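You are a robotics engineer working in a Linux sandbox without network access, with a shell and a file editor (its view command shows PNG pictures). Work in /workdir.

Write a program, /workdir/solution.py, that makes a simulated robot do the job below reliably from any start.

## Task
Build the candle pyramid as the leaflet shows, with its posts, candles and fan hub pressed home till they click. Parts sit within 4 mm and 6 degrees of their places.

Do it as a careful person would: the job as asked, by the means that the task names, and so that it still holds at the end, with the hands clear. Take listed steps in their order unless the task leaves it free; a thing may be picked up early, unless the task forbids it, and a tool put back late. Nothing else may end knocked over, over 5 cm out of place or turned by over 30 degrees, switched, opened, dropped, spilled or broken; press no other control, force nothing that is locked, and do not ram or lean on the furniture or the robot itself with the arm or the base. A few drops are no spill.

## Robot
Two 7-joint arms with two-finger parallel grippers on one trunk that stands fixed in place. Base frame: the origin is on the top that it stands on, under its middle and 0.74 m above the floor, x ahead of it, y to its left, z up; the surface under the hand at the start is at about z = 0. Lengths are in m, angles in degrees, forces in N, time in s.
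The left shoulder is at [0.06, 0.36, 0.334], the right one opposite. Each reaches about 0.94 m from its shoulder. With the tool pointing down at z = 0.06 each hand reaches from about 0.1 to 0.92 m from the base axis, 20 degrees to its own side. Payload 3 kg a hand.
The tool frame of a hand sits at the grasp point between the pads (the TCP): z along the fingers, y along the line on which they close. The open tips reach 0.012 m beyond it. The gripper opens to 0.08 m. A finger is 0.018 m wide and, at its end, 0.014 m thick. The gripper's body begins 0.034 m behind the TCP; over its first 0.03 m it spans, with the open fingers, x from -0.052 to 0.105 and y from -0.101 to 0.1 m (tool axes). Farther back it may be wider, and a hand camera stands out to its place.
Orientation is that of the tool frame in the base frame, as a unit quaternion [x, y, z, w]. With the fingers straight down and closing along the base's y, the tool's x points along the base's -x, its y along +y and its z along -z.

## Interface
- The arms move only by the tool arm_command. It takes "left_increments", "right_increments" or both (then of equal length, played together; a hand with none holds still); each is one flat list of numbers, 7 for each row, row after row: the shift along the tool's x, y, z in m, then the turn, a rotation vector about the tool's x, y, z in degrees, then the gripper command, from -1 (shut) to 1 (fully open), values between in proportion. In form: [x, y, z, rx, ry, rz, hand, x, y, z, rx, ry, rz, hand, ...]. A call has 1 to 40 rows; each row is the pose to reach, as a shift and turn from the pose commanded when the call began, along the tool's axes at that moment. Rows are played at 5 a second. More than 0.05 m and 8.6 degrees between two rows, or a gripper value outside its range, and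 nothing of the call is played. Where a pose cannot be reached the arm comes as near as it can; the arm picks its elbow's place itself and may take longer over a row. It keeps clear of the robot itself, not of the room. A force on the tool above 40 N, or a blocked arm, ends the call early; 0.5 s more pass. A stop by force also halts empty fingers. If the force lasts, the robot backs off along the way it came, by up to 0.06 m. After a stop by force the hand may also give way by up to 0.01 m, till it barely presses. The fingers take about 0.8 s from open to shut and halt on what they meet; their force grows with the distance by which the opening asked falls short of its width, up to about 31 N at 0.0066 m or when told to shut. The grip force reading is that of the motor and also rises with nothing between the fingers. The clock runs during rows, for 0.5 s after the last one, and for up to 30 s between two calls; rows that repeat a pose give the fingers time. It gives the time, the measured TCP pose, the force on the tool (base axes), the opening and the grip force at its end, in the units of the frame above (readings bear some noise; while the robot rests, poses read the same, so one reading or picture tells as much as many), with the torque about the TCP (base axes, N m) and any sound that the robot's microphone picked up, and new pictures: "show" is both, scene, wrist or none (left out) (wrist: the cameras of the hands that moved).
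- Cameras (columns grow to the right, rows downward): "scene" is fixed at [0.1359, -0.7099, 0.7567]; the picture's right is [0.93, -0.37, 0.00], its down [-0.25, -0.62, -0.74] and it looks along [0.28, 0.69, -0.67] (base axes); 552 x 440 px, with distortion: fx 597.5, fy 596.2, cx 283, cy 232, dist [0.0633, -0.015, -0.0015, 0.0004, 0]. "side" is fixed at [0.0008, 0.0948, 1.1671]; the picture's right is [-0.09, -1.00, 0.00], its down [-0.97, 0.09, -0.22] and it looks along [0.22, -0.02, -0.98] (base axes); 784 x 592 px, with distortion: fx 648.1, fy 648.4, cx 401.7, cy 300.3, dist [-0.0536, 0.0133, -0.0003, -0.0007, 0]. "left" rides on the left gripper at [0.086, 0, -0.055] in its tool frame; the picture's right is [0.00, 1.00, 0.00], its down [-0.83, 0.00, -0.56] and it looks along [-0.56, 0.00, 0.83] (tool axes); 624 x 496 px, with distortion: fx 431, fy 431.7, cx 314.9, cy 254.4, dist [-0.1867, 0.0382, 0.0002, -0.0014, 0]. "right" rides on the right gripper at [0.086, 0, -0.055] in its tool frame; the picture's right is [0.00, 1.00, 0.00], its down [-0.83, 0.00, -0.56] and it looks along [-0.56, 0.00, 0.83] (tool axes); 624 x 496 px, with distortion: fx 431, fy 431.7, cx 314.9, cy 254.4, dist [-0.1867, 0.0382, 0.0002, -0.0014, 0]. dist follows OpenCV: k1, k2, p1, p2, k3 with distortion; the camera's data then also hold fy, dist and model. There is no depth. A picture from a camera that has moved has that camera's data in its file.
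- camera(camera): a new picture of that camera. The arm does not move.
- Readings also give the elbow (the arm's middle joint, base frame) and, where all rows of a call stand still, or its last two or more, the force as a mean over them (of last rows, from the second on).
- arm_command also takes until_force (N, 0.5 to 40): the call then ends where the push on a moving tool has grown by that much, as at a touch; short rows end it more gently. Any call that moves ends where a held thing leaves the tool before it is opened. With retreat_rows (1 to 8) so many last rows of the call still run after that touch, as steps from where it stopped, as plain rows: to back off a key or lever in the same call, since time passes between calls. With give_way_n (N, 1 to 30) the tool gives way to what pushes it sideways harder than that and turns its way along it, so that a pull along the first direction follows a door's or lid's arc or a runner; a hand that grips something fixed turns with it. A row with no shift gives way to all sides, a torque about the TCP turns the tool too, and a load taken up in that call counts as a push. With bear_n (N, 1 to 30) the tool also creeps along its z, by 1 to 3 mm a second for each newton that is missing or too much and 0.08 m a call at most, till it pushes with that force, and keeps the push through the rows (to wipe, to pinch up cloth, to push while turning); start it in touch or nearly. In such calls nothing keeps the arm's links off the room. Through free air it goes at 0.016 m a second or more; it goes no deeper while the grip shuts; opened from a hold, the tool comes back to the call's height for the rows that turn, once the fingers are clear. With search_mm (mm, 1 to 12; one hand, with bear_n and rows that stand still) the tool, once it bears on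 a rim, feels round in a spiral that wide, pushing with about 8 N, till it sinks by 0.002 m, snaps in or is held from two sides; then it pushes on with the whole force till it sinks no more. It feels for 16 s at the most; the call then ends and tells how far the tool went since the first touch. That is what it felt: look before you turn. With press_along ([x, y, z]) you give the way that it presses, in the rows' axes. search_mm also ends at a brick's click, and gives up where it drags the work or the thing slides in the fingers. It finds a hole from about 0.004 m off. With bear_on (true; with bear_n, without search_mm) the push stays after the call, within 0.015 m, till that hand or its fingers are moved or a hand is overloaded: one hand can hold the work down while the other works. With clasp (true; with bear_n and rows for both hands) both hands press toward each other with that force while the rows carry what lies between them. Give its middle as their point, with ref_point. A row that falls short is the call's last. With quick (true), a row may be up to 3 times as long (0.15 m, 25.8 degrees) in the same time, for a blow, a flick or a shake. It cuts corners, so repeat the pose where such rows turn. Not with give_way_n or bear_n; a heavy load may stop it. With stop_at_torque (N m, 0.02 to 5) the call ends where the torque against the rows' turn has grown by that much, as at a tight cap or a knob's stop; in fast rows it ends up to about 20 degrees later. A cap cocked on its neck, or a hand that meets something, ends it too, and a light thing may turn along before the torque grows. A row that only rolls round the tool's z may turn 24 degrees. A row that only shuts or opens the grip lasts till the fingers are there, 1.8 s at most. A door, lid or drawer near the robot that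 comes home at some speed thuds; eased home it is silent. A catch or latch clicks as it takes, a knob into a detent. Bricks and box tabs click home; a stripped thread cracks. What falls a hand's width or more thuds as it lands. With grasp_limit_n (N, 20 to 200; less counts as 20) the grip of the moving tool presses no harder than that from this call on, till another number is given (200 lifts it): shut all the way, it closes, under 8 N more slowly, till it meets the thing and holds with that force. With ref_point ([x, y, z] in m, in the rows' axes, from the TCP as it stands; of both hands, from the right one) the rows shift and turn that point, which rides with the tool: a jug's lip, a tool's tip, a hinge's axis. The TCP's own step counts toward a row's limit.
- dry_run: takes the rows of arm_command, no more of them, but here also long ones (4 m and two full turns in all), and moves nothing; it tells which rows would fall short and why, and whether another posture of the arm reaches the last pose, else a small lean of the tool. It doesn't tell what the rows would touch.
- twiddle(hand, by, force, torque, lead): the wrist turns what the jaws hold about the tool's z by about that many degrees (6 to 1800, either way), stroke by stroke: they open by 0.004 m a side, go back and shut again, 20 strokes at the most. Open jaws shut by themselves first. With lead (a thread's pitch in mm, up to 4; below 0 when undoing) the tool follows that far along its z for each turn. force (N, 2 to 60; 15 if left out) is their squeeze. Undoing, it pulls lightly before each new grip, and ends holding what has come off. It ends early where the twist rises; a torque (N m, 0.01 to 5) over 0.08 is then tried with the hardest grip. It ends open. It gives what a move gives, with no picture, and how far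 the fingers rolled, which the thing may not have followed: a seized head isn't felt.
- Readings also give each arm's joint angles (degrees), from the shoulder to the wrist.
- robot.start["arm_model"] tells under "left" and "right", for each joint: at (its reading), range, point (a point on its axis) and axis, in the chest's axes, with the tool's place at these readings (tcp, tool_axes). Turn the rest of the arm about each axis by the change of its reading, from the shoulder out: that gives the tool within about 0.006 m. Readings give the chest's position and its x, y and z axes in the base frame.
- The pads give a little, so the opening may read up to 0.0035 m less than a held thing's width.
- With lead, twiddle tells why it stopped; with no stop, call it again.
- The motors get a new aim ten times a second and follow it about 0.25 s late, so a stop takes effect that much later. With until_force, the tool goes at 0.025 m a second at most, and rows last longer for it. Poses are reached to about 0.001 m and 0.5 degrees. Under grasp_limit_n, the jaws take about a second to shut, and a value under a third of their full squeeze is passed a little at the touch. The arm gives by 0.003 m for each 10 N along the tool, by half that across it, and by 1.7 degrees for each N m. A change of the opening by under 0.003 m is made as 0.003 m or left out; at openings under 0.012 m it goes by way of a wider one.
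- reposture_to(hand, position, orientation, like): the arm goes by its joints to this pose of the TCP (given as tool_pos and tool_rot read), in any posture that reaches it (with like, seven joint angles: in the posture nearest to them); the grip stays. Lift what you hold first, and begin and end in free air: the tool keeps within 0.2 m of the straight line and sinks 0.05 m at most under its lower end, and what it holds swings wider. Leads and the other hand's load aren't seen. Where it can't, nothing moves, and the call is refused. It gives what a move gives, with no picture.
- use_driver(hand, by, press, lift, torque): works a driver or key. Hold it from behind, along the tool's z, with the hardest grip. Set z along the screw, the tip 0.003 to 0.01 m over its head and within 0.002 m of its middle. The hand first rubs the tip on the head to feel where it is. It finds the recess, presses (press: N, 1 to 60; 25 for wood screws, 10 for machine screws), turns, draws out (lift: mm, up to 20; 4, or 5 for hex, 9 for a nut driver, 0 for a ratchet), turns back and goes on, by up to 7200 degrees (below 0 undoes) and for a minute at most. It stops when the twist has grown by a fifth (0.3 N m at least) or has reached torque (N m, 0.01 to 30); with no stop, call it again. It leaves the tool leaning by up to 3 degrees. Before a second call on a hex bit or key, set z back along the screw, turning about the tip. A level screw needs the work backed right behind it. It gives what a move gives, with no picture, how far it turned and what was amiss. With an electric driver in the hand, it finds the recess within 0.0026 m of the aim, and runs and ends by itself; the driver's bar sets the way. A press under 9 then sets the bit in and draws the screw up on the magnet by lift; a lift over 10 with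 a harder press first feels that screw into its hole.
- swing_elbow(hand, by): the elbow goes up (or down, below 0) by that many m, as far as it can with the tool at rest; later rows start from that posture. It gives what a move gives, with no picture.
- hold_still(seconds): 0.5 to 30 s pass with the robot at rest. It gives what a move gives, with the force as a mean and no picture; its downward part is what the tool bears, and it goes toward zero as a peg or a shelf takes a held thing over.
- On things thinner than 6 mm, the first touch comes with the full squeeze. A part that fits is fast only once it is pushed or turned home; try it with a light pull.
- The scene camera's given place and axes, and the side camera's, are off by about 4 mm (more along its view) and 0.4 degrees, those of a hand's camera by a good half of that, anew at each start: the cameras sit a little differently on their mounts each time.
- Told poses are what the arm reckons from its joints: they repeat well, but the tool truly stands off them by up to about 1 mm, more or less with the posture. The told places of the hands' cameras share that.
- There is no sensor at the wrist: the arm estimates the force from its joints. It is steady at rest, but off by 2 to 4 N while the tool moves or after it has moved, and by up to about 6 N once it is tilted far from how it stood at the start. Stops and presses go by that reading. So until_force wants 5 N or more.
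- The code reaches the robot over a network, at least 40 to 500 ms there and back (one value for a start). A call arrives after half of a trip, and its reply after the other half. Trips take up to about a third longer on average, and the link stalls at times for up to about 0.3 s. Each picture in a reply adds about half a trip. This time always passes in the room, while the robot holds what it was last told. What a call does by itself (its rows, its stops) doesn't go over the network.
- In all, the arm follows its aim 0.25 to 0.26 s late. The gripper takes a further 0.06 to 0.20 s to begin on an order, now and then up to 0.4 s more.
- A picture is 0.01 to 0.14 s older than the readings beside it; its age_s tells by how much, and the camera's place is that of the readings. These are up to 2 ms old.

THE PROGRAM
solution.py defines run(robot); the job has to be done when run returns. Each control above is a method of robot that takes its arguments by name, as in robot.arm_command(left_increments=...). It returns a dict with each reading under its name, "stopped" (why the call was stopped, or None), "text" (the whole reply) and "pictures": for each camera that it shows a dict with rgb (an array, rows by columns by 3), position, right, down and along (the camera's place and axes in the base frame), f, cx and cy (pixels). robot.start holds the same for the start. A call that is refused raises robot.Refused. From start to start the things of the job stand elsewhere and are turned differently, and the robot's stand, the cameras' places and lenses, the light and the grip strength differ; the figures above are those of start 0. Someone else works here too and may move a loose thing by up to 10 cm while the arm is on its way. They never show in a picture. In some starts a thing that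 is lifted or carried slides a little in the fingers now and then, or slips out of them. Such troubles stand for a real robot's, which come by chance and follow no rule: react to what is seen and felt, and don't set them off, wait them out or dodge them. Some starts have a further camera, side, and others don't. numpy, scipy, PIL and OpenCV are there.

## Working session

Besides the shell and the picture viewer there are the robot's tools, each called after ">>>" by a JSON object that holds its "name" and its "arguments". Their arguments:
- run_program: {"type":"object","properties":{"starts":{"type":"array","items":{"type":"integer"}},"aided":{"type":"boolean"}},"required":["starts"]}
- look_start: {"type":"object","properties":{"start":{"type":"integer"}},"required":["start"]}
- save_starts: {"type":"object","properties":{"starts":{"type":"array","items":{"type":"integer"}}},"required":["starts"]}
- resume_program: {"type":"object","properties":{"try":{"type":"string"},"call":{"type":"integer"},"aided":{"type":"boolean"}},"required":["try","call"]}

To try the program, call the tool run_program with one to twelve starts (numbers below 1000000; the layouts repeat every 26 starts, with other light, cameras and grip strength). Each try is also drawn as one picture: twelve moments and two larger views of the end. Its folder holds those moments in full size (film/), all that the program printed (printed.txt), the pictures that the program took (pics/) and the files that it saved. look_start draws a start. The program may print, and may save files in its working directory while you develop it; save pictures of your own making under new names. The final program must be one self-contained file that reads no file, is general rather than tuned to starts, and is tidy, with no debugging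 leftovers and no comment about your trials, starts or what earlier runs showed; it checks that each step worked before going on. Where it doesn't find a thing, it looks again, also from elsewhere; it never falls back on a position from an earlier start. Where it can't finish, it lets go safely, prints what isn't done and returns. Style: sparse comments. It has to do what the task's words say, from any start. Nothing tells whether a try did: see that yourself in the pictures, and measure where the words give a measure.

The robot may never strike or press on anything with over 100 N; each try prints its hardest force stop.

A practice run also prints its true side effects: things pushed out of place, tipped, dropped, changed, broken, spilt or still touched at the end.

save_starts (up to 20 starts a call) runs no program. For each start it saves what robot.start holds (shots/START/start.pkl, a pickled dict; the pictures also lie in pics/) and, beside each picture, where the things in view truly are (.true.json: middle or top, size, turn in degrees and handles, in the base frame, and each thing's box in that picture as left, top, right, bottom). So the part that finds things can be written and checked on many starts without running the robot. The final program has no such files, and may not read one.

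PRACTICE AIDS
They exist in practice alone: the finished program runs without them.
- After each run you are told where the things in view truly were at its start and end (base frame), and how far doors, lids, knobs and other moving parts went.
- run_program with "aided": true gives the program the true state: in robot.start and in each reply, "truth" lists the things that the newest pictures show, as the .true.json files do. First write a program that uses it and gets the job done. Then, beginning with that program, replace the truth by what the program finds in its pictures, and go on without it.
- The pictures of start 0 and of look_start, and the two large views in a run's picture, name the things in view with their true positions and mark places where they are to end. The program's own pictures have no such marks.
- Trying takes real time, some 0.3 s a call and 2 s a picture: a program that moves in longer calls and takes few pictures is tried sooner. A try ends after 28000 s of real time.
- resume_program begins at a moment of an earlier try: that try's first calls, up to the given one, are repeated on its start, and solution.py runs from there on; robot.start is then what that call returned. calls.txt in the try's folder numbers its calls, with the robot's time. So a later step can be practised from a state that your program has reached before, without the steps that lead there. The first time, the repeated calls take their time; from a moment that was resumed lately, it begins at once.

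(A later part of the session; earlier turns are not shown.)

```bash
cd /workdir && ls && ls src dev && cat build.py
```

```text
build.py
dev
pics
runs
shots
solution.py
src
start0
summ.py
v
dev:
e1.py
e2.py
e3.py
e4.py
e5.py
e6.py
mont.py
rect.py
sol.py
tri.py
viz.py
xlib.py

src:
a_geom.py
b_shapes.py
c_vision.py
import glob,sys
src=''.join(open(f).read() for f in sorted(glob.glob('/workdir/src/*.py')))
open('/workdir/dev/sol.py','w').write(src)
extra=''.join('\n\n'+open(f).read() for f in sys.argv[1:] if f!='-n')
if '-n' not in sys.argv: open('/workdir/solution.py','w').write(src+extra)
```

```bash
cd /workdir && cat src/a_geom.py src/b_shapes.py
```

```text
"""Builds the candle pyramid: turntable, posts, bridge, candles, hub and vanes, in the leaflet's order."""
import itertools
from dataclasses import dataclass, field
from functools import cached_property, lru_cache

import cv2
import numpy as np
from scipy import ndimage
from scipy.spatial import ConvexHull, cKDTree
from scipy.spatial.transform import Rotation

MM = 1e-3
HANDS = ("left", "right")
UP = np.array([0.0, 0.0, 1.0])


# ---------------------------------------------------------------- rigid motions

def shift(x=0.0, y=0.0, z=0.0):
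    pose = np.eye(4)
    pose[:3, 3] = x, y, z
    return pose


def rigid(rotation, position=(0, 0, 0)):
    pose = shift(*position)
    pose[:3, :3] = rotation
    return pose


def turn(axis, degrees):
    return rigid(Rotation.from_euler(axis, degrees, degrees=True).as_matrix())


def from_twist(twist):
    return rigid(Rotation.from_rotvec(twist[3:]).as_matrix(), twist[:3])


def to_twist(pose):
    return np.r_[pose[:3, 3], Rotation.from_matrix(pose[:3, :3]).as_rotvec()]


def inv(pose):
    return np.linalg.inv(pose)


def apply(pose, points):
    return np.asarray(points) @ pose[:3, :3].T + pose[:3, 3]


def norm(vectors):
    return np.linalg.norm(vectors, axis=-1)


def unit(vectors):
    vectors = np.asarray(vectors, float)
    return vectors / np.maximum(norm(vectors), 1e-12)[..., None]


def apart(a, b):
    """Distance in metres and angle in degrees between two poses."""
    twist = to_twist(inv(a) @ b)
    return norm(twist[:3]), np.degrees(norm(twist[3:]))


def tilt_of(pose):
    return np.degrees(np.arccos(np.clip(pose[2, 2], -1, 1)))


def bearing(vector):
    return np.degrees(np.arctan2(vector[1], vector[0]))


def righted(pose, pivot=(0, 0, 0)):
    """The pose after the least turn about one of its own points that sets its z upright."""
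    axis = unit(np.cross(pose[:3, 2], UP)) * np.radians(tilt_of(pose))
    rotation = Rotation.from_rotvec(axis).as_matrix() @ pose[:3, :3]
    return rigid(rotation, apply(pose, pivot) - rotation @ np.asarray(pivot, float))


# ---------------------------------------------------------------- shapes

def circle(radius, sides, x=0.0, y=0.0, phase=0.0):
    angles = np.radians(phase) + np.arange(sides) * 2 * np.pi / sides
    return np.c_[x + radius * np.cos(angles), y + radius * np.sin(angles)]


def level(outline, z):
    return np.c_[outline, np.full(len(outline), float(z))]


def oblong(x0, x1, y0, y1):
    return np.array([(x0, y0), (x1, y0), (x1, y1), (x0, y1)], float)


class Shape:
    """A body drawn in millimetres: edges for fitting, convex solids for hiding, a skin for clearance."""

    def __init__(self, spacing=1.5, grain=3.0):
        self.spacing, self.grain = spacing * MM, grain * MM
        self.edge_rows, self.edge_paints, self.hulls, self.skin_rows = [], [], [], []

    def edge(self, a, b, normal_a, normal_b, paint):
        count = max(1, round(norm(b - a) / self.spacing))
        for k in range(count):
            point = a + (b - a) * (k + 0.5) / count
            self.edge_rows.append(np.r_[point, (b - a) / count, normal_a, normal_b])
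            self.edge_paints.append(PAINTS.index(paint))

    def cover(self, a, b, c, d):
        along, across = (np.linspace(0, 1, 2 + int(max(norm(p - q), norm(r - s)) / self.grain * 1.5))
                         for p, q, r, s in ((a, b, c, d), (a, d, b, c)))
        s, t = (grid.reshape(-1, 1) for grid in np.meshgrid(along, across))
        self.skin_rows.append((a + s * (b - a)) * (1 - t) + (d + s * (c - d)) * t)

    def loft(self, rings, paint):
        rings = np.array(rings) * MM
        closed = np.concatenate([rings[:1] * 0 + rings[0].mean(0), rings, rings[:1] * 0 + rings[-1].mean(0)])
        after = np.roll(closed, -1, axis=1)
        normals = unit(np.cross(after[1:] - closed[:-1], closed[1:] - after[:-1]))
        for i, j in np.ndindex(normals.shape[:2]):
            self.cover(closed[i, j], after[i, j], after[i + 1, j], closed[i + 1, j])
            if i > 0:
                self.edge(closed[i, j], after[i, j], normals[i - 1, j], normals[i, j], paint)
            if 0 < i < len(normals) - 1 and normals[i, j - 1] @ normals[i, j] < 0.9999:
                self.edge(closed[i, j], closed[i + 1, j], normals[i, j - 1], normals[i, j], paint)
        for low, high in zip(rings, rings[1:]):
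            if norm(low.mean(0) - high.mean(0)) > 1e-6:
                self.hulls.append((np.r_[low, high], paint))
        return self

    def lathe(self, profile, paint, sides=20, x=0.0, y=0.0):
        return self.loft([level(circle(r, sides, x, y), z) for r, z in profile], paint)

    def prism(self, outline, z0, z1, paint, pose=np.eye(4)):
        return self.loft([apply(pose, level(outline, z)) for z in (z0, z1)], paint)

    def mark(self, outline, z, paint):
        """A patch of another colour on an upward face, such as the mouth of a hole."""
        ring = level(outline, z) * MM
        for a, b in zip(ring, np.roll(ring, -1, axis=0)):
            self.edge(a, b, UP, unit(np.cross(b - a, UP)) * 1e-3 - UP, paint)
        return self

    @cached_property
    def edges(self):
        rows = np.array(self.edge_rows)
        return rows[:, 0:3], rows[:, 3:6], rows[:, 6:9], rows[:, 9:12], np.array(self.edge_paints)

    @cached_property
    def planes(self):
        solids = [np.unique(ConvexHull(points).equations.round(6), axis=0) for points, _ in self.hulls]
        return np.vstack(solids), np.cumsum([0] + [len(solid) for solid in solids[:-1]])

    @cached_property
    def corners(self):
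        return np.vstack([points for points, _ in self.hulls])

    @cached_property
    def skin(self):
        points = np.vstack([self.corners, *self.skin_rows])
        return points[np.unique(np.floor(points / self.grain), axis=0, return_index=True)[1]]

    def hides(self, eye, points, swell):
        """Which lines of sight from the eye to the points pass through the body, grown by swell."""
        planes, starts = self.planes
        height = planes[:, :3] @ eye + planes[:, 3] - swell
        slope = (points - eye) @ planes[:, :3].T + 1e-12
        crossing = -height / slope
        enter = np.maximum.reduceat(np.where(slope < 0, crossing, 0), starts, axis=1)
        leave = np.minimum.reduceat(np.where(slope > 0, crossing, 1), starts, axis=1)
        return (np.maximum(enter, 0) < np.minimum(leave, 1)).any(1)


PAINTS = ("pine", "walnut", "red", "green", "white", "dark", "any")
BASE_TOP = 22 * MM
POST_HOLES = circle(60, 3, phase=90)
CANDLE_HOLES = circle(82, 3, phase=30)
RACK_POSTS = [(x, 0) for x in (-50, 0, 50)]
RACK_CANDLES = [(x, -50) for x in (-50, 0, 50)]
RACK_PIN = (0, 80)
HUB_SLOTS = [turn("z", 60 * k) @ shift(23 * MM, 0, 16 * MM) for k in range(6)]
HOLDER_SLOTS = [turn("z", side) @ shift(22 * MM, y * MM, 24 * MM) for side in (90, -90) for y in (-70, 0, 70)]


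def base_shape():
    shape = Shape(2.5, 6).lathe([(100, 0), (100, 22)], "walnut", 96)
    for x, y in POST_HOLES:
        shape.mark(circle(5, 24, x, y), 22, "dark")
    for x, y in CANDLE_HOLES:
        shape.mark(circle(8.2, 32, x, y), 22.3, "dark").mark(circle(16, 48, x, y), 22.3, "any")
    return shape.mark(circle(4.3, 16), 22.3, "dark").mark(circle(8, 24), 22.3, "any")


def turntable_shape():
    shape = Shape().lathe([(2.2, 0), (3, 1), (3, 22)], "any", 12).lathe([(44, 22), (44, 26)], "white", 64)
    shape.lathe([(6.5, 26), (6.5, 122)], "walnut", 16).lathe([(3, 122), (3, 198.5), (2, 200)], "any", 12)
    tree = [(12, 32), (6.5, 46), (9, 46.1), (4.5, 58), (6, 58.1), (1.5, 83)]
    for x, y in circle(29, 3, phase=90):
        shape.lathe(tree, "green", 12, x, y)
    return shape


def post_shape():
    return Shape().lathe([(2.7, 0), (4, 1.6), (4, 12), (7.5, 12), (7.5, 24), (5.2, 28), (7.3, 33), (6.3, 38),
                          (6.3, 109), (7.3, 114), (5.2, 120), (7.5, 125), (7.5, 137), (3, 137), (3, 147),
                          (1.7, 149)], "pine", 16)


def candle_shape():
    return Shape().lathe([(5.8, 0), (7, 1.5), (7, 68), (1.8, 78)], "red", 16)


def bridge_shape():
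    shape = Shape().prism(circle(17, 12), 8, 22, "walnut").mark(circle(3.8, 20), 20.3, "dark")
    arm = np.array([(0, -12), (65.5, -9.7), (70.5, -6), (70.5, 6), (65.5, 9.7), (0, 12)])
    for x, y in POST_HOLES:
        shape.prism(arm, 0, 8, "walnut", turn("z", bearing((x, y)))).mark(circle(3.5, 16, x, y), 6.8, "any")
    return shape


def hub_shape():
    shape = Shape().prism(circle(35.8, 6, phase=30), 0, 16, "red")
    for k in range(6):
        shape.mark(apply(turn("z", 60 * k), level(oblong(19.8, 26.2, -3.2, 3.2), 0))[:, :2], 15, "dark")
    return shape.lathe([(7, 16), (7, 36), (3, 41), (4.7, 46), (0.8, 54)], "any", 16)


def vane_shape(back=-5.0, front=9.0, top=16.0, peg=11.0, root=7.0, wide=23.5, tip=92.0, corner=12.0, thick=3.0, mid=8.0, pitch=30.0, side=6.0, pw=3.0):
    shape = Shape(1.0, 2).prism(oblong(back, front, -side, side), 0, top, "pine")
    shape.prism(oblong(-pw, pw, -pw, pw), -peg, 0, "pine")
    angles = np.radians(np.linspace(0, 103, 7))
    half = np.r_[np.c_[tip - corner + corner * np.cos(angles), wide - corner + corner * np.sin(angles)], [(front, root)]]
    shape.spacing = 2 * MM
    return shape.prism(np.r_[half[::-1] * (1, -1), half], -thick / 2, thick / 2, "pine", shift(z=mid) @ turn("x", pitch))


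def rack_shape():
    return Shape(4, 6).prism(oblong(-75, 75, -75, 130), 0, 22, "pine").mark(circle(3.6, 16, *RACK_PIN), 22, "dark")


def holder_shape():
    shape = Shape(3, 4).prism(oblong(-95, 95, -30, 30), 0, 24, "pine")
    for slot in HOLDER_SLOTS:
        shape.mark(oblong(-3.3, 3.3, -3.3, 3.3) + slot[:2, 3] / MM, 24, "dark")
    return shape


SHAPES = {"base": base_shape(), "turntable": turntable_shape(), "post": post_shape(), "candle": candle_shape(),
          "bridge": bridge_shape(), "hub": hub_shape(), "vane": vane_shape(), "rack": rack_shape(),
          "holder": holder_shape()}
```

```bash
cd /workdir && cat src/c_vision.py dev/viz.py dev/xlib.py summ.py
```

```text
# ---------------------------------------------------------------- pictures

MOUNT = rigid(np.c_[(0, 1, 0), unit((-0.8269, 0, -0.5623)), unit((-0.5623, 0, 0.8269))], (0.0857, 0, -0.0543))


@dataclass
class Lens:
    """What is learnt about one camera: how it sits on its mount and how it renders the table's colour."""
    offset: np.ndarray = field(default_factory=lambda: np.eye(4))
    table: np.ndarray = None


class Shot:
    def __init__(self, picture, lens, opening=None):
        self.rgb, self.lens, self.opening = picture["rgb"], lens, opening
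        axes = np.c_[picture["right"], picture["down"], picture["along"]]
        self.told = rigid(Rotation.from_matrix(axes).as_matrix(), picture["position"])
        self.tool = self.told @ inv(MOUNT)
        self.focal = np.array([picture["f"], picture.get("fy", picture["f"])])
        self.centre = np.array([picture["cx"], picture["cy"]])
        self.dist = np.array(picture.get("dist", np.zeros(5)), float)
        self.size = np.array(self.rgb.shape[1::-1])
        self.blockers = []

    @property
    def pose(self):
        return self.told @ self.lens.offset

    @property
    def eye(self):
        return self.pose[:3, 3]

    def project(self, points):
        pose = self.pose
        local = (points - pose[:3, 3]) @ pose[:3, :3]
        depth = np.maximum(local[..., 2], 1e-4)
        x, y = np.clip(local[..., 0] / depth, -2, 2), np.clip(local[..., 1] / depth, -2, 2)
        k1, k2, p1, p2, k3 = self.dist
        r2 = x * x + y * y
        gain = 1 + r2 * (k1 + r2 * (k2 + r2 * k3))
        return self.centre + self.focal * np.stack([x * gain + 2 * p1 * x * y + p2 * (r2 + 2 * x * x),
                                                    y * gain + p1 * (r2 + 2 * y * y) + 2 * p2 * x * y], -1)

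    def frames(self, pixels, margin=3):
        return ((pixels > margin) & (pixels < self.size - 1 - margin)).all(-1)

    @cached_property
    def tones(self):
        """Log brightness and the two log colour ratios, which shading leaves alone."""
        r, g, b = cv2.split(np.log(cv2.GaussianBlur(self.rgb.astype(np.float32), (0, 0), 0.7) + 12))
        return np.dstack([(r + 2 * g + b) / 4, r - g, g - b])

    @cached_property
    def signal(self):
        """Colour channels scaled to their grain, in which edges are looked for."""
        r, g, b = cv2.split(cv2.GaussianBlur(self.rgb.astype(np.float32), (0, 0), 0.6))
        channels = np.dstack([(r + 2 * g + b) / 4, r - g, (r + g) / 2 - b])
        grain = np.median(np.abs(channels[2:] - channels[:-2]), axis=(0, 1))
        return channels / np.hypot(grain, (1.5, 0.7, 0.9)).astype(np.float32)

    @cached_property
    def paints(self):
        return np.ones((*self.rgb.shape[:2], len(PAINTS)), np.float32)


def sample(image, pixels):
    pixels = np.asarray(pixels, np.float32)
    return cv2.remap(image, pixels[..., 0], pixels[..., 1], cv2.INTER_LINEAR, borderMode=cv2.BORDER_REPLICATE)


def paint_at(shot, pixels, paints):
    column, row = np.moveaxis(np.clip(pixels.round().astype(int), 0, shot.size - 1), -1, 0)
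    return shot.paints[row, column, paints]


# ---------------------------------------------------------------- fitting shapes to edges

def outline(shape, pose, shot, blockers):
    """Points of the shape's edges that the shot should show, with their pixels, normals, weights and paints."""
    points, tangents, first, second, paints = shape.edges
    eye = apply(inv(pose), shot.eye)
    front_a, front_b = (((eye - points) * normals).sum(1) > 0 for normals in (first, second))
    bend = (first * second).sum(1)
    rim = (front_a != front_b) & (front_a | (bend > -0.99))
    keep = np.flatnonzero(rim | (front_a & front_b & (bend < 0.3)))
    keep = keep[shot.frames(shot.project(apply(pose, points[keep])))]
    outward = unit(first[keep] + second[keep])
    seen = ~shape.hides(eye, points[keep] + 0.25 * MM * (outward + first[keep]), -0.05 * MM)
    keep, outward = keep[seen], outward[seen]
    for other, where in [*blockers, *shot.blockers]:
        seen = ~other.hides(apply(inv(where), shot.eye), apply(inv(where) @ pose, points[keep]), 0.6 * MM)
        keep, outward = keep[seen], outward[seen]
    pixels, ahead, beside = (shot.project(apply(pose, points[keep] + step))
                             for step in (0, tangents[keep], outward * 0.2 * MM))
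    normals = unit(ahead - pixels)[:, ::-1] * (1, -1)
    normals *= np.where(((beside - pixels) * normals).sum(1) < 0, -1, 1)[:, None]
    weights = np.minimum(norm(ahead - pixels) / 3, 1) * np.where(rim[keep], 1, 0.4)
    return apply(pose, points[keep]), pixels, normals, weights, paints[keep]


class Scan:
    """Edge strength along the normals of a shape's outline, and how the outline moves with the shape."""

    def __init__(self, shape, pose, shots, frame, reach, blockers=()):
        self.step = 0.5 if reach <= 8 else 1.0
        self.offsets = np.arange(-reach, reach + self.step / 2, self.step)
        parts = [self.along_normals(shot, frame, *outline(shape, pose, shot, blockers)) for shot in shots]
        self.owner = np.concatenate([np.full(len(part[0]), k) for k, part in enumerate(parts)])
        self.weights, self.slope, self.support, self.motion, self.lens_motion = map(np.concatenate, zip(*parts))

    def along_normals(self, shot, frame, points, pixels, normals, weights, paints):
        if not len(points):
            return weights, *np.zeros((2, 0, len(self.offsets))), *np.zeros((2, 0, 6))
        lines = pixels[:, None] + normals[:, None] * self.offsets[:, None]
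        across, along = normals[:, None], normals[:, None, ::-1] * (1, -1)
        change = sum(sample(shot.signal, lines + k * along + across * 0.75)
                     - sample(shot.signal, lines + k * along - across * 0.75) for k in (-1.5, 0, 1.5)) / 3
        drift = sample(shot.signal, lines + along * 1.5) - sample(shot.signal, lines - along * 1.5)
        slope = norm(change)
        support = slope ** 2 / (slope ** 2 + 2 * norm(drift) ** 2 + 16)
        support *= (slope / (ndimage.maximum_filter1d(slope, int(4 / self.step) + 1) + 1e-6)) ** 2
        support *= 0.3 + 0.7 * paint_at(shot, lines - across * 2, paints[:, None])
        gradient = np.stack([((shot.project(points + 1e-4 * axis) - pixels) * normals).sum(1) / 1e-4
                             for axis in np.eye(3)], 1)
        own, lens = (np.c_[gradient @ f[:3, :3], np.cross(points - f[:3, 3], gradient) @ f[:3, :3]]
                     for f in (frame, shot.pose))
        return weights, slope, support, own, -lens

    def search(self, start, spread):
        """The best twist within the spread, by sampling ever more narrowly round the best samples."""
        rng = np.random.default_rng(0)
        rows = rng.permutation(len(self.weights))[:350]
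        motion, weights = self.motion[rows] * spread / self.step, self.weights[rows] / self.weights[rows].sum()
        samples = rng.normal(size=(1500, 6)) * rng.uniform(0.2, 1.3, (1500, 1))
        for blur in np.geomspace(len(self.offsets) / 14, 1.0, 6):
            support = np.pad(ndimage.gaussian_filter1d(self.support[rows], blur), ((0, 0), (1, 1)))
            columns = np.clip((samples @ motion.T + support.shape[1] / 2).astype(int), 0, support.shape[1] - 1)
            score = support[np.arange(len(rows)), columns] @ weights
            score *= np.exp(-0.006 * ((samples + start / spread) ** 2).sum(1))
            best = samples[np.argsort(-score)[:40]]
            a, b, c = rng.integers(0, 40, (3, 700))
            samples = np.r_[best, best[a // 2] + rng.uniform(0.1, 0.8, (700, 1)) * (best[b] - best[c])]
        return best[0] * spread

    def matches(self, expected, width):
        """For each normal, the offset of the likeliest edge near the expected one, and its support."""
        left, middle, right = self.slope[:, :-2], self.slope[:, 1:-1], self.slope[:, 2:]
        peak = (middle > left) & (middle >= right)
        offsets = self.offsets[1:-1] + peak * self.step * (left - right) / (2 * (left - 2 * middle + right) - 1e-9)
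        score = peak * self.support[:, 1:-1] * np.exp(-0.5 * ((offsets - expected[:, None]) / width) ** 2)
        pick = np.arange(len(score)), score.argmax(1)
        return offsets[pick], score[pick]

    def solve(self, motion, start, spread, widths):
        twist = np.zeros(len(spread))
        for width in widths:
            offsets, support = self.matches(motion @ twist, width)
            weighted = motion.T * (self.weights * support * 0.5)
            twist = np.linalg.solve(weighted @ motion + np.diag(spread ** -2.0),
                                    weighted @ offsets - start / spread ** 2)
        return twist


@dataclass
class Fit:
    pose: np.ndarray
    quality: float = 0.0
    per_shot: tuple = (0.0,)


def leeway(xy, z, tilt, yaw):
    """Standard deviations, given in millimetres and degrees, as a twist."""
    return np.r_[np.array([xy, xy, z]) * MM, np.radians([tilt, tilt, yaw])]


def fit(shape, pose, shots, spread, frame=None, reaches=(24, 8), blockers=()):
    """Refines a pose, known to the spread in the frame's axes, until the shape's edges lie on the pictures'."""
    if frame is None:
        frame = shift(*apply(pose, shape.skin.mean(0)))
    twist, moved = np.zeros(6), pose
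    for reach in (*reaches, 4, 3):
        scan = Scan(shape, moved, shots, frame @ shift(*twist[:3]), reach, blockers)
        if scan.weights.sum() < 8:
            return Fit(pose, 0.0, (0.0,) * len(shots))
        if reach > 4:
            step = scan.search(twist, spread * min(1, reach / reaches[0]))
        else:
            step = scan.solve(scan.motion, twist, spread, (2, 1.5, 1, 1) if reach == 4 else (1, 0.8, 0.8))
        twist = twist + step
        moved = frame @ from_twist(twist) @ inv(frame) @ pose
    support = scan.matches(scan.motion @ step, 1.2)[1] * scan.weights
    per_shot = [support[scan.owner == k].sum() / max(scan.weights[scan.owner == k].sum(), 8) for k in range(len(shots))]
    return Fit(moved, support.sum() / scan.weights.sum(), tuple(per_shot))


def calibrate(lens, base, shots, blockers=()):
    """Finds the camera's true seat on its mount from several views of the base; returns the base's fit."""
    shape = SHAPES["base"]
    seen = [fit(shape, base, [shot], leeway(5, 4, 0.5, 2), blockers=blockers) for shot in shots]
    good = [(shot, inv(shot.pose) @ found.pose) for shot, found in zip(shots, seen) if found.quality > 0.35]
    if len(good) < 3:
        return Fit(base)
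    spread = np.r_[leeway(20, 0.4, 0.03, 10), leeway(3, 3, 0.3, 0.3)]
    shots, before, rows, gaps = [shot for shot, _ in good], lens.offset, [], []
    for shot, relative in good:
        turned = shot.pose[:3, :3]
        rows.append(np.c_[np.eye(3), -turned] / MM)
        gaps.append(((shot.pose @ relative)[:3, 3] - base[:3, 3]) / MM)
    rough = np.linalg.lstsq(np.vstack([*rows, np.diag(1 / spread[[0, 1, 2, 6, 7, 8]])]),
                            np.r_[np.concatenate(gaps), np.zeros(6)], rcond=None)[0]
    lens.offset = before @ shift(*rough[3:])
    pose = rigid(righted(good[0][0].pose @ good[0][1])[:3, :3], base[:3, 3] + rough[:3])
    for reach, widths in ((8, (4, 3, 2)), (4, (2, 1.5, 1)), (3, (1, 0.8, 0.8))):
        frame = shift(*pose[:3, 3])
        scan = Scan(shape, pose, shots, frame, reach, blockers)
        start = np.r_[0, 0, pose[2, 3], np.cross(UP, pose[:3, 2]), to_twist(lens.offset)]
        step = scan.solve(np.c_[scan.motion, scan.lens_motion], start, spread, widths)
        pose, lens.offset = frame @ from_twist(step[:6]) @ inv(frame) @ pose, lens.offset @ from_twist(step[6:])
    return fit(shape, pose, shots, leeway(1, 0.1, 0.01, 1), reaches=(), blockers=blockers)
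import sys; sys.path.insert(0,'/workdir/dev')
from sol import *
import sol,pickle,time
np.set_printoptions(precision=2,suppress=True,linewidth=170)
def ld(run,n): return pickle.load(open(f'/workdir/runs/{run}/{n}.pkl','rb'))
def overlay(shot,items,size=480,pad=12,blockers=(),full=False):
    px=[outline(sh,po,shot,blockers)[1] for sh,po in items]; allp=np.vstack(px)
    if full or not len(allp): c=shot.size/2; r=shot.size[0]/2
    else: lo,hi=allp.min(0),allp.max(0); c=(lo+hi)/2; r=(hi-lo).max()/2+pad
    s=size/2/r; M=np.array([[-s,0,size/2+s*c[0]],[0,-s,size/2+s*c[1]]])
    im=cv2.warpAffine(np.ascontiguousarray(shot.rgb[:,:,::-1]),M,(size,size),flags=cv2.INTER_CUBIC)
    for k,p in enumerate(px):
        for u,v in p@M[:,:2].T+M[:,2]: cv2.circle(im,(int(u*16),int(v*16)),14,[(255,0,0),(0,255,0),(255,255,0),(255,0,255)][k%4],-1,cv2.LINE_AA,4)
    return im
def sheet(ims,c=4,name='m'):
    ims=list(ims)
    c=min(c,len(ims))
    while len(ims)%c: ims.append(ims[0]*0)
    cv2.imwrite(f'/workdir/v/{name}.png',np.vstack([np.hstack(ims[i:i+c]) for i in range(0,len(ims),c)]))
def ps(p): return f"{p[:3,3]*1000} ypr {Rotation.from_matrix(p[:3,:3]).as_euler('ZYX',degrees=True)}"
def tw(p): t=to_twist(p); return np.r_[t[:3]*1000,np.degrees(t[3:])]
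import numpy as np, cv2, pickle, time
from scipy.spatial.transform import Rotation as Rot

def unit(v):
    v=np.asarray(v,float); return v/np.linalg.norm(v)
def Rz(deg): return Rot.from_euler('z',deg,degrees=True).as_matrix()
DOWN=np.diag([-1.,1,-1])
def down(yaw=0): return Rz(yaw)@DOWN
CAM_P=np.array([0.086,0,-0.055]); 
CAM_R=np.array([[0,1,0],[-0.8268,0,-0.5625],[-0.5625,0,0.8268]]).T
def cam_pose(eye,target,right):
    a=unit(np.array(target)-np.array(eye)); r=unit(np.array(right)-a*np.dot(right,a)); d=np.cross(a,r)
    R=np.array([r,d,a]).T@CAM_R.T
    R=Rot.from_matrix(R).as_matrix()
    return np.array(eye)-R@CAM_P,R
class X:
    def __init__(s,robot):
        s.r=robot; s.last=robot.start; s.g={'left':1,'right':1}; s.n=0
    def pose(s,h): return np.array(s.last[h+'_tool_pos']),Rot.from_quat(s.last[h+'_tool_rot']).as_matrix()
    def rows(s,h,p,R=None,step=0.04,turn=7.5,g=None):
        p0,R0=s.pose(h)
        if R is None: R=R0
        d=R0.T@(np.array(p)-p0); w=Rot.from_matrix(R0.T@R).as_rotvec(degrees=True)
        n=int(max(1,np.ceil(np.linalg.norm(d)/step),np.ceil(np.linalg.norm(w)/turn)))
        if g is not None: s.g[h]=g
        return [list(d*i/n)+list(w*i/n)+[s.g[h]] for i in range(1,n+1)]
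    def cmd(s,h,rows,**k):
        s.last=s.r.arm_command(**{h+'_increments':[float(x) for r in rows for x in r]},**k)
        if s.last['stopped']: print('STOPPED',s.last['stopped'])
        return s.last
    def move(s,h,p,R=None,step=0.04,g=None,hold=0,**k):
        for _ in range(5):
            rows=s.rows(h,p,R,step=step,g=g); rows+=rows[-1:]*hold
            s.cmd(h,rows[:40],**k)
            if len(rows)<=40 or s.last['stopped']: break
        return s.last
    def grip(s,h,g,n=1,**k):
        s.g[h]=g
        return s.cmd(h,[[0]*6+[g]]*n,**k)
    def shot(s,h,name):
        r=s.r.camera(camera=h); p=dict(r['pictures'][h]); 
        p['reading']={k:v for k,v in r.items() if k!='pictures'}; p['last']={k:v for k,v in s.last.items() if k!='pictures'}
        pickle.dump(p,open(name+'.pkl','wb')); return p
    def say(s,h,tag=''):
        L=s.last
        print(tag,'t',L['t'],L[h+'_tool_pos'],L[h+'_tool_rot'],'F',L[h+'_force'],'T',L[h+'_wrist_torque'],'w',L[h+'_gripper_width'],L[h+'_grasp_force'],L[h+'_joint angles'])

def skew(a): return np.array([[0,-a[2],a[1]],[a[2],0,-a[0]],[-a[1],a[0],0]])
class Kin:
    def __init__(s,start,h):
        m=start['arm_model'][h]; c=np.array(start['chest position'])
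        s.at=np.radians(m['at']); s.lim=np.radians(m['range']); s.pt=np.array(m['point'])+c
        s.ax=np.array([unit(a) for a in m['axis']]); s.tcp=np.array(m['tcp'])+c
        s.R0=Rot.from_matrix(np.array(m['tool_axes']).T).as_matrix()
        s.K=[skew(a) for a in s.ax]; s.K2=[k@k for k in s.K]
    def fk(s,q):
        R=np.eye(3);t=np.zeros(3);P=[];A=[]
        for i in range(7):
            P.append(R@s.pt[i]+t);A.append(R@s.ax[i]);d=q[i]-s.at[i]
            Q=np.eye(3)+np.sin(d)*s.K[i]+(1-np.cos(d))*s.K2[i]
            t=t+R@(s.pt[i]-Q@s.pt[i]);R=R@Q
        return R@s.tcp+t,R@s.R0,np.array(P),np.array(A)
    def ik(s,p,R,q,n=60):
        q=np.array(q,float)
        for _ in range(n):
            a,B,P,A=s.fk(q)
            e=np.r_[p-a,0.3*Rot.from_matrix(R@B.T).as_rotvec()]
            if np.linalg.norm(e)<1e-4: return q,True
            J=np.vstack([np.cross(A,a-P).T,0.3*A.T])
            dq=J.T@np.linalg.solve(J@J.T+1e-4*np.eye(6),e)
            dq*=min(1,0.3/np.abs(dq).max())
            q=np.clip(q+dq,s.lim[:,0]+.03,s.lim[:,1]-.03)
        return q,False
def G(w): return w/0.04-1
def look(x,h,tgt,az,el,dist,flip=0):
    a,e=np.radians([az,el]); d=np.array([np.cos(a)*np.cos(e),np.sin(a)*np.cos(e),-np.sin(e)])
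    right=np.array([-np.sin(a),np.cos(a),0])*(-1 if flip else 1)
    return cam_pose(np.array(tgt)-d*dist,tgt,right)
def extra(x):
    print('   |',' / '.join(l for l in x.last['text'].split('\n') if not l.startswith(('left_','right_','chest','t:')) and 'joints allow' not in l), '| keys', [k for k in x.last if not k.startswith(('left','right','chest')) and k not in('t','text','stopped','pictures','truth')])
def rep(x,h,p,R,like=None):
    k={} if like is None else {'like':[float(v) for v in like]}
    x.last=x.r.reposture_to(hand=h,position=[float(v) for v in p],orientation=[float(v) for v in Rot.from_matrix(R).as_quat()],**k); x.say(h,'rep'); extra(x)
def truth(x,names):
    r=x.r.camera(camera='side')
    for t in r['truth'] if isinstance(r['truth'],list) else r['truth']['things']:
        if t['name'] in names: print('   TRUE',t['name'],t['centre'],t['yaw'],t['tilt'])
import json,pickle,glob,sys
def things(s):
    seen={}
    for f in glob.glob(f'shots/{s}/pics/*.true.json'):
        for t in json.load(open(f))['things']:
            seen[(t['name'],tuple(t['centre']))]=t
    return [seen[k] for k in sorted(seen)]
if __name__=='__main__':
  for s in list(range(29))+[52]:
    d=pickle.load(open(f'shots/{s}/start.pkl','rb'))
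    T=things(s)
    f=lambda n:[t for t in T if t['name']==n]
    c=lambda t:'%d,%d'%(t['centre'][0]*100,t['centre'][1]*100)
    o=f"{s} {'S' if 'side' in d['pictures'] else '-'} B{' '.join(c(t)+'/%d'%t['yaw'] for t in f('pyramid base'))} T{' '.join(c(t)+',%d/%d'%(t['centre'][2]*1000,t['tilt']) for t in f('tree turntable'))} Br{' '.join(c(t)+'/%d'%t['tilt'] for t in f('three-armed bridge'))} H{' '.join(c(t)+'/%d'%t['tilt'] for t in f('fan hub'))} P{c(f('turned post')[1])}/{[t['tilt'] for t in f('turned post')+f('candle') if t['tilt']]} V"+' '.join(c(t)+('' if t['tilt']==32 else '(%d/%d)'%(t['centre'][2]*1000,t['tilt'])) for t in f('fan vane'))
    print(o,[t['name'] for t in T if t['name'] not in('pyramid base','tree turntable','three-armed bridge','fan hub','turned post','candle','fan vane')], len(T))
```

View /workdir/start0/pics/000_side.png

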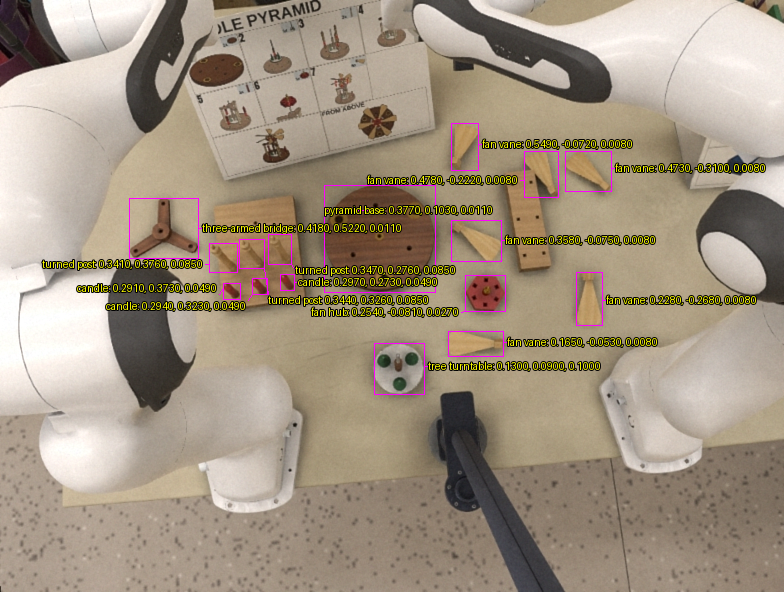

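View /workdir/start0/pics/000_scene.png

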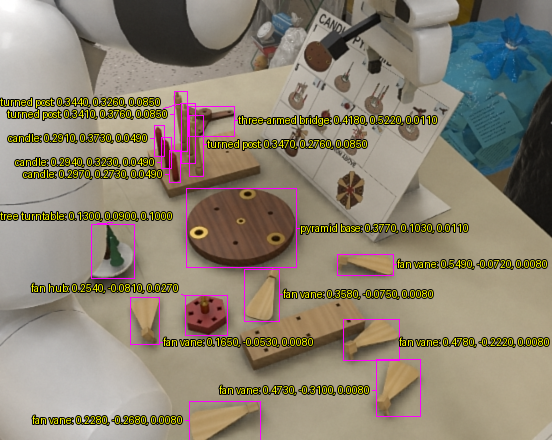

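```bash
cd /workdir && python summ.py | head -26; cat start0/pics/000_side.true.json 2>/dev/null | head -50; ls start0 start0/pics shots/0 shots/0/pics
```

```text
0 S B37,10/-88 T13,9,100/0 Br41,52/0 H25,-8/0 P34,32/[] V16,-5 22,-26 35,-7 47,-31 47,-22 54,-7 [] 16
1 S B39,5/-91 T21,18,100/0 Br44,53/0 H16,2/0 P37,30/[] V20,-28 29,-20 35,-13 43,-33 46,-13 54,-30 [] 16
2 S B38,0/-90 T46,25,90/27 Br35,37/0 H22,-18/0 P28,19/[] V16,-6 34,-36 38,-21(30/2) 45,-21(30/2) 46,-34(20/29) 54,-24 [] 16
3 S B40,1/-97 T21,26,100/0 Br42,48/0 H15,3/0 P38,25/[] V18,-18 23,-33 30,-20 33,-36 48,-33 54,-19 [] 16
4 S B44,7/90 T75,-9,100/0 Br53,-40/0 H71,5/0 P48,-20/[] V29,29 34,40 41,47 45,26 62,40 66,26 [] 16
5 S B48,5/114 T40,-23,104/0 Br31,-41/0 H68,0/0 P47,-21/[] V31,29 37,45 47,35(30/2) 63,37 66,25 69,14 [] 16
6 S B44,5/86 T73,-5,100/0 Br38,-42/0 H63,8/0 P47,-20/[] V25,38 32,26(30/2) 46,28(30/2) 47,45 63,18 64,39 [] 16
7 S B34,0/-86 T33,20,104/0 Br34,42/0 H20,-21/0 P25,20/[] V17,-5 30,-36 38,-33(30/2) 39,-19 52,-37 52,-17 [] 16
8 S B36,3/-6 T45,25,104/0 Br35,46/0 H23,-16/0 P37,24/[] V15,-12 31,-36 31,-21(30/2) 38,-21(30/2) 41,-40 47,-19 [] 16
9 S B59,-7/-170 T46,-28,104/0 Br58,-47/0 H62,14/0 P54,-28/[] V29,19 36,32 45,11 46,28(30/2) 53,28(30/2) 59,29 [] 16
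10 S B34,0/-89 T47,24,90/27 Br30,48/0 H15,-22/0 P26,25/[] V14,2 26,-39 27,-26(21/20) 38,-17 51,-42 54,-22 [] 16
11 S B39,1/-2 T43,22,104/0 Br25,41/0 H17,-25/0 P35,23/[] V16,-4 27,-41 38,-17 43,-37(30/2) 50,-17 55,-35 [] 16
12 S B28,48/92 T33,68,104/0 Br58,92/0 H28,32/0 P25,69/[] V21,19 28,12 36,17(30/2) 49,25(9/150) 52,11 55,23 [] 16
13 S B36,11/-173 T37,36,104/0 Br50,54/0 H18,-24/0 P29,34/[] V19,-7 30,-32 42,-18 46,-6(30/2) 54,-26 60,-10 [] 16
14 S B34,1/-90 T15,19,100/0 Br35,46/0 H17,-15/0 P36,21/[] V24,-32 37,-34(30/2) 40,-16 44,-34(30/2) 52,-40 54,-21 [] 16
15 S B52,2/-13 T48,-21,104/0 Br55,-40/0 H45,41/0 P56,-21/[] V31,31 31,44 39,26(30/2) 49,21 56,46 64,34 [] 16
16 S B36,0/-94 T37,38,90/27 Br30,47/0 H10,-8/0 P24,24/[] V22,-32 24,-18 33,-33 45,-19 48,-42 54,-25 [] 16
17 S B35,0/-89 T34,21,104/0 Br55,39/0 H12,0/0 P27,24/[] V20,-24 29,-34 30,-21 39,-16 51,-39 54,-24 [] 16
18 S B49,-5/90 T51,-38,90/27 Br40,-47/0 H69,-8/0 P63,-26/[] V32,28 34,11 43,32 50,11 62,27 64,11 [] 16
19 S B31,0/4 T28,20,104/0 Br25,39/0 H14,-18/0 P20,20/[] V11,0 19,-42 30,-44 43,-19 48,-41 50,-26 [] 16
20 S B38,-8/82 T48,26,100/0 Br33,29/0 H45,-25/0 P35,12/[] V15,-17 20,-42 28,-30(30/2) 30,-42(30/2) 45,-52 54,-37 [] 16
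21 S B38,2/-85 T18,22,100/0 Br36,44/0 H11,-12/0 P34,22/[] V20,-31 28,-35 31,-21(30/2) 38,-21(30/2) 51,-36 52,-17 [] 16
22 S B48,5/85 T61,-12,100/0 Br68,-28/0 H31,26/0 P46,-16/[] V33,37 42,25 45,44 53,40(30/2) 63,3 64,36 [] 16
23 S B38,0/-92 T39,25,104/0 Br45,44/0 H15,10/0 P31,30/[] V14,-16 17,-25 26,-37(20/24) 37,-16 45,-41 52,-17 [] 16
24 S B36,10/-90 T18,24,100/0 Br46,60/0 H18,6/0 P37,30/[] V18,-12 22,-27 31,-22(30/2) 46,-31 48,-7 54,-19 [] 16
25 S B51,6/87 T47,-15,104/0 Br41,-37/0 H79,12/0 P55,-16/[] V31,34 36,46 41,28(30/2) 54,48 66,31 69,5 [] 16
shots/0:
pics
start.pkl

shots/0/pics:
000_left.json
000_left.png
000_left.true.json
000_right.json
000_right.png
000_right.true.json
000_scene.json
000_scene.png
000_scene.true.json
000_side.json
000_side.png
000_side.true.json

start0:
pics

start0/pics:
000_left.json
000_left.png
000_right.json
000_right.png
000_scene.json
000_scene.png
000_side.json
000_side.png
```

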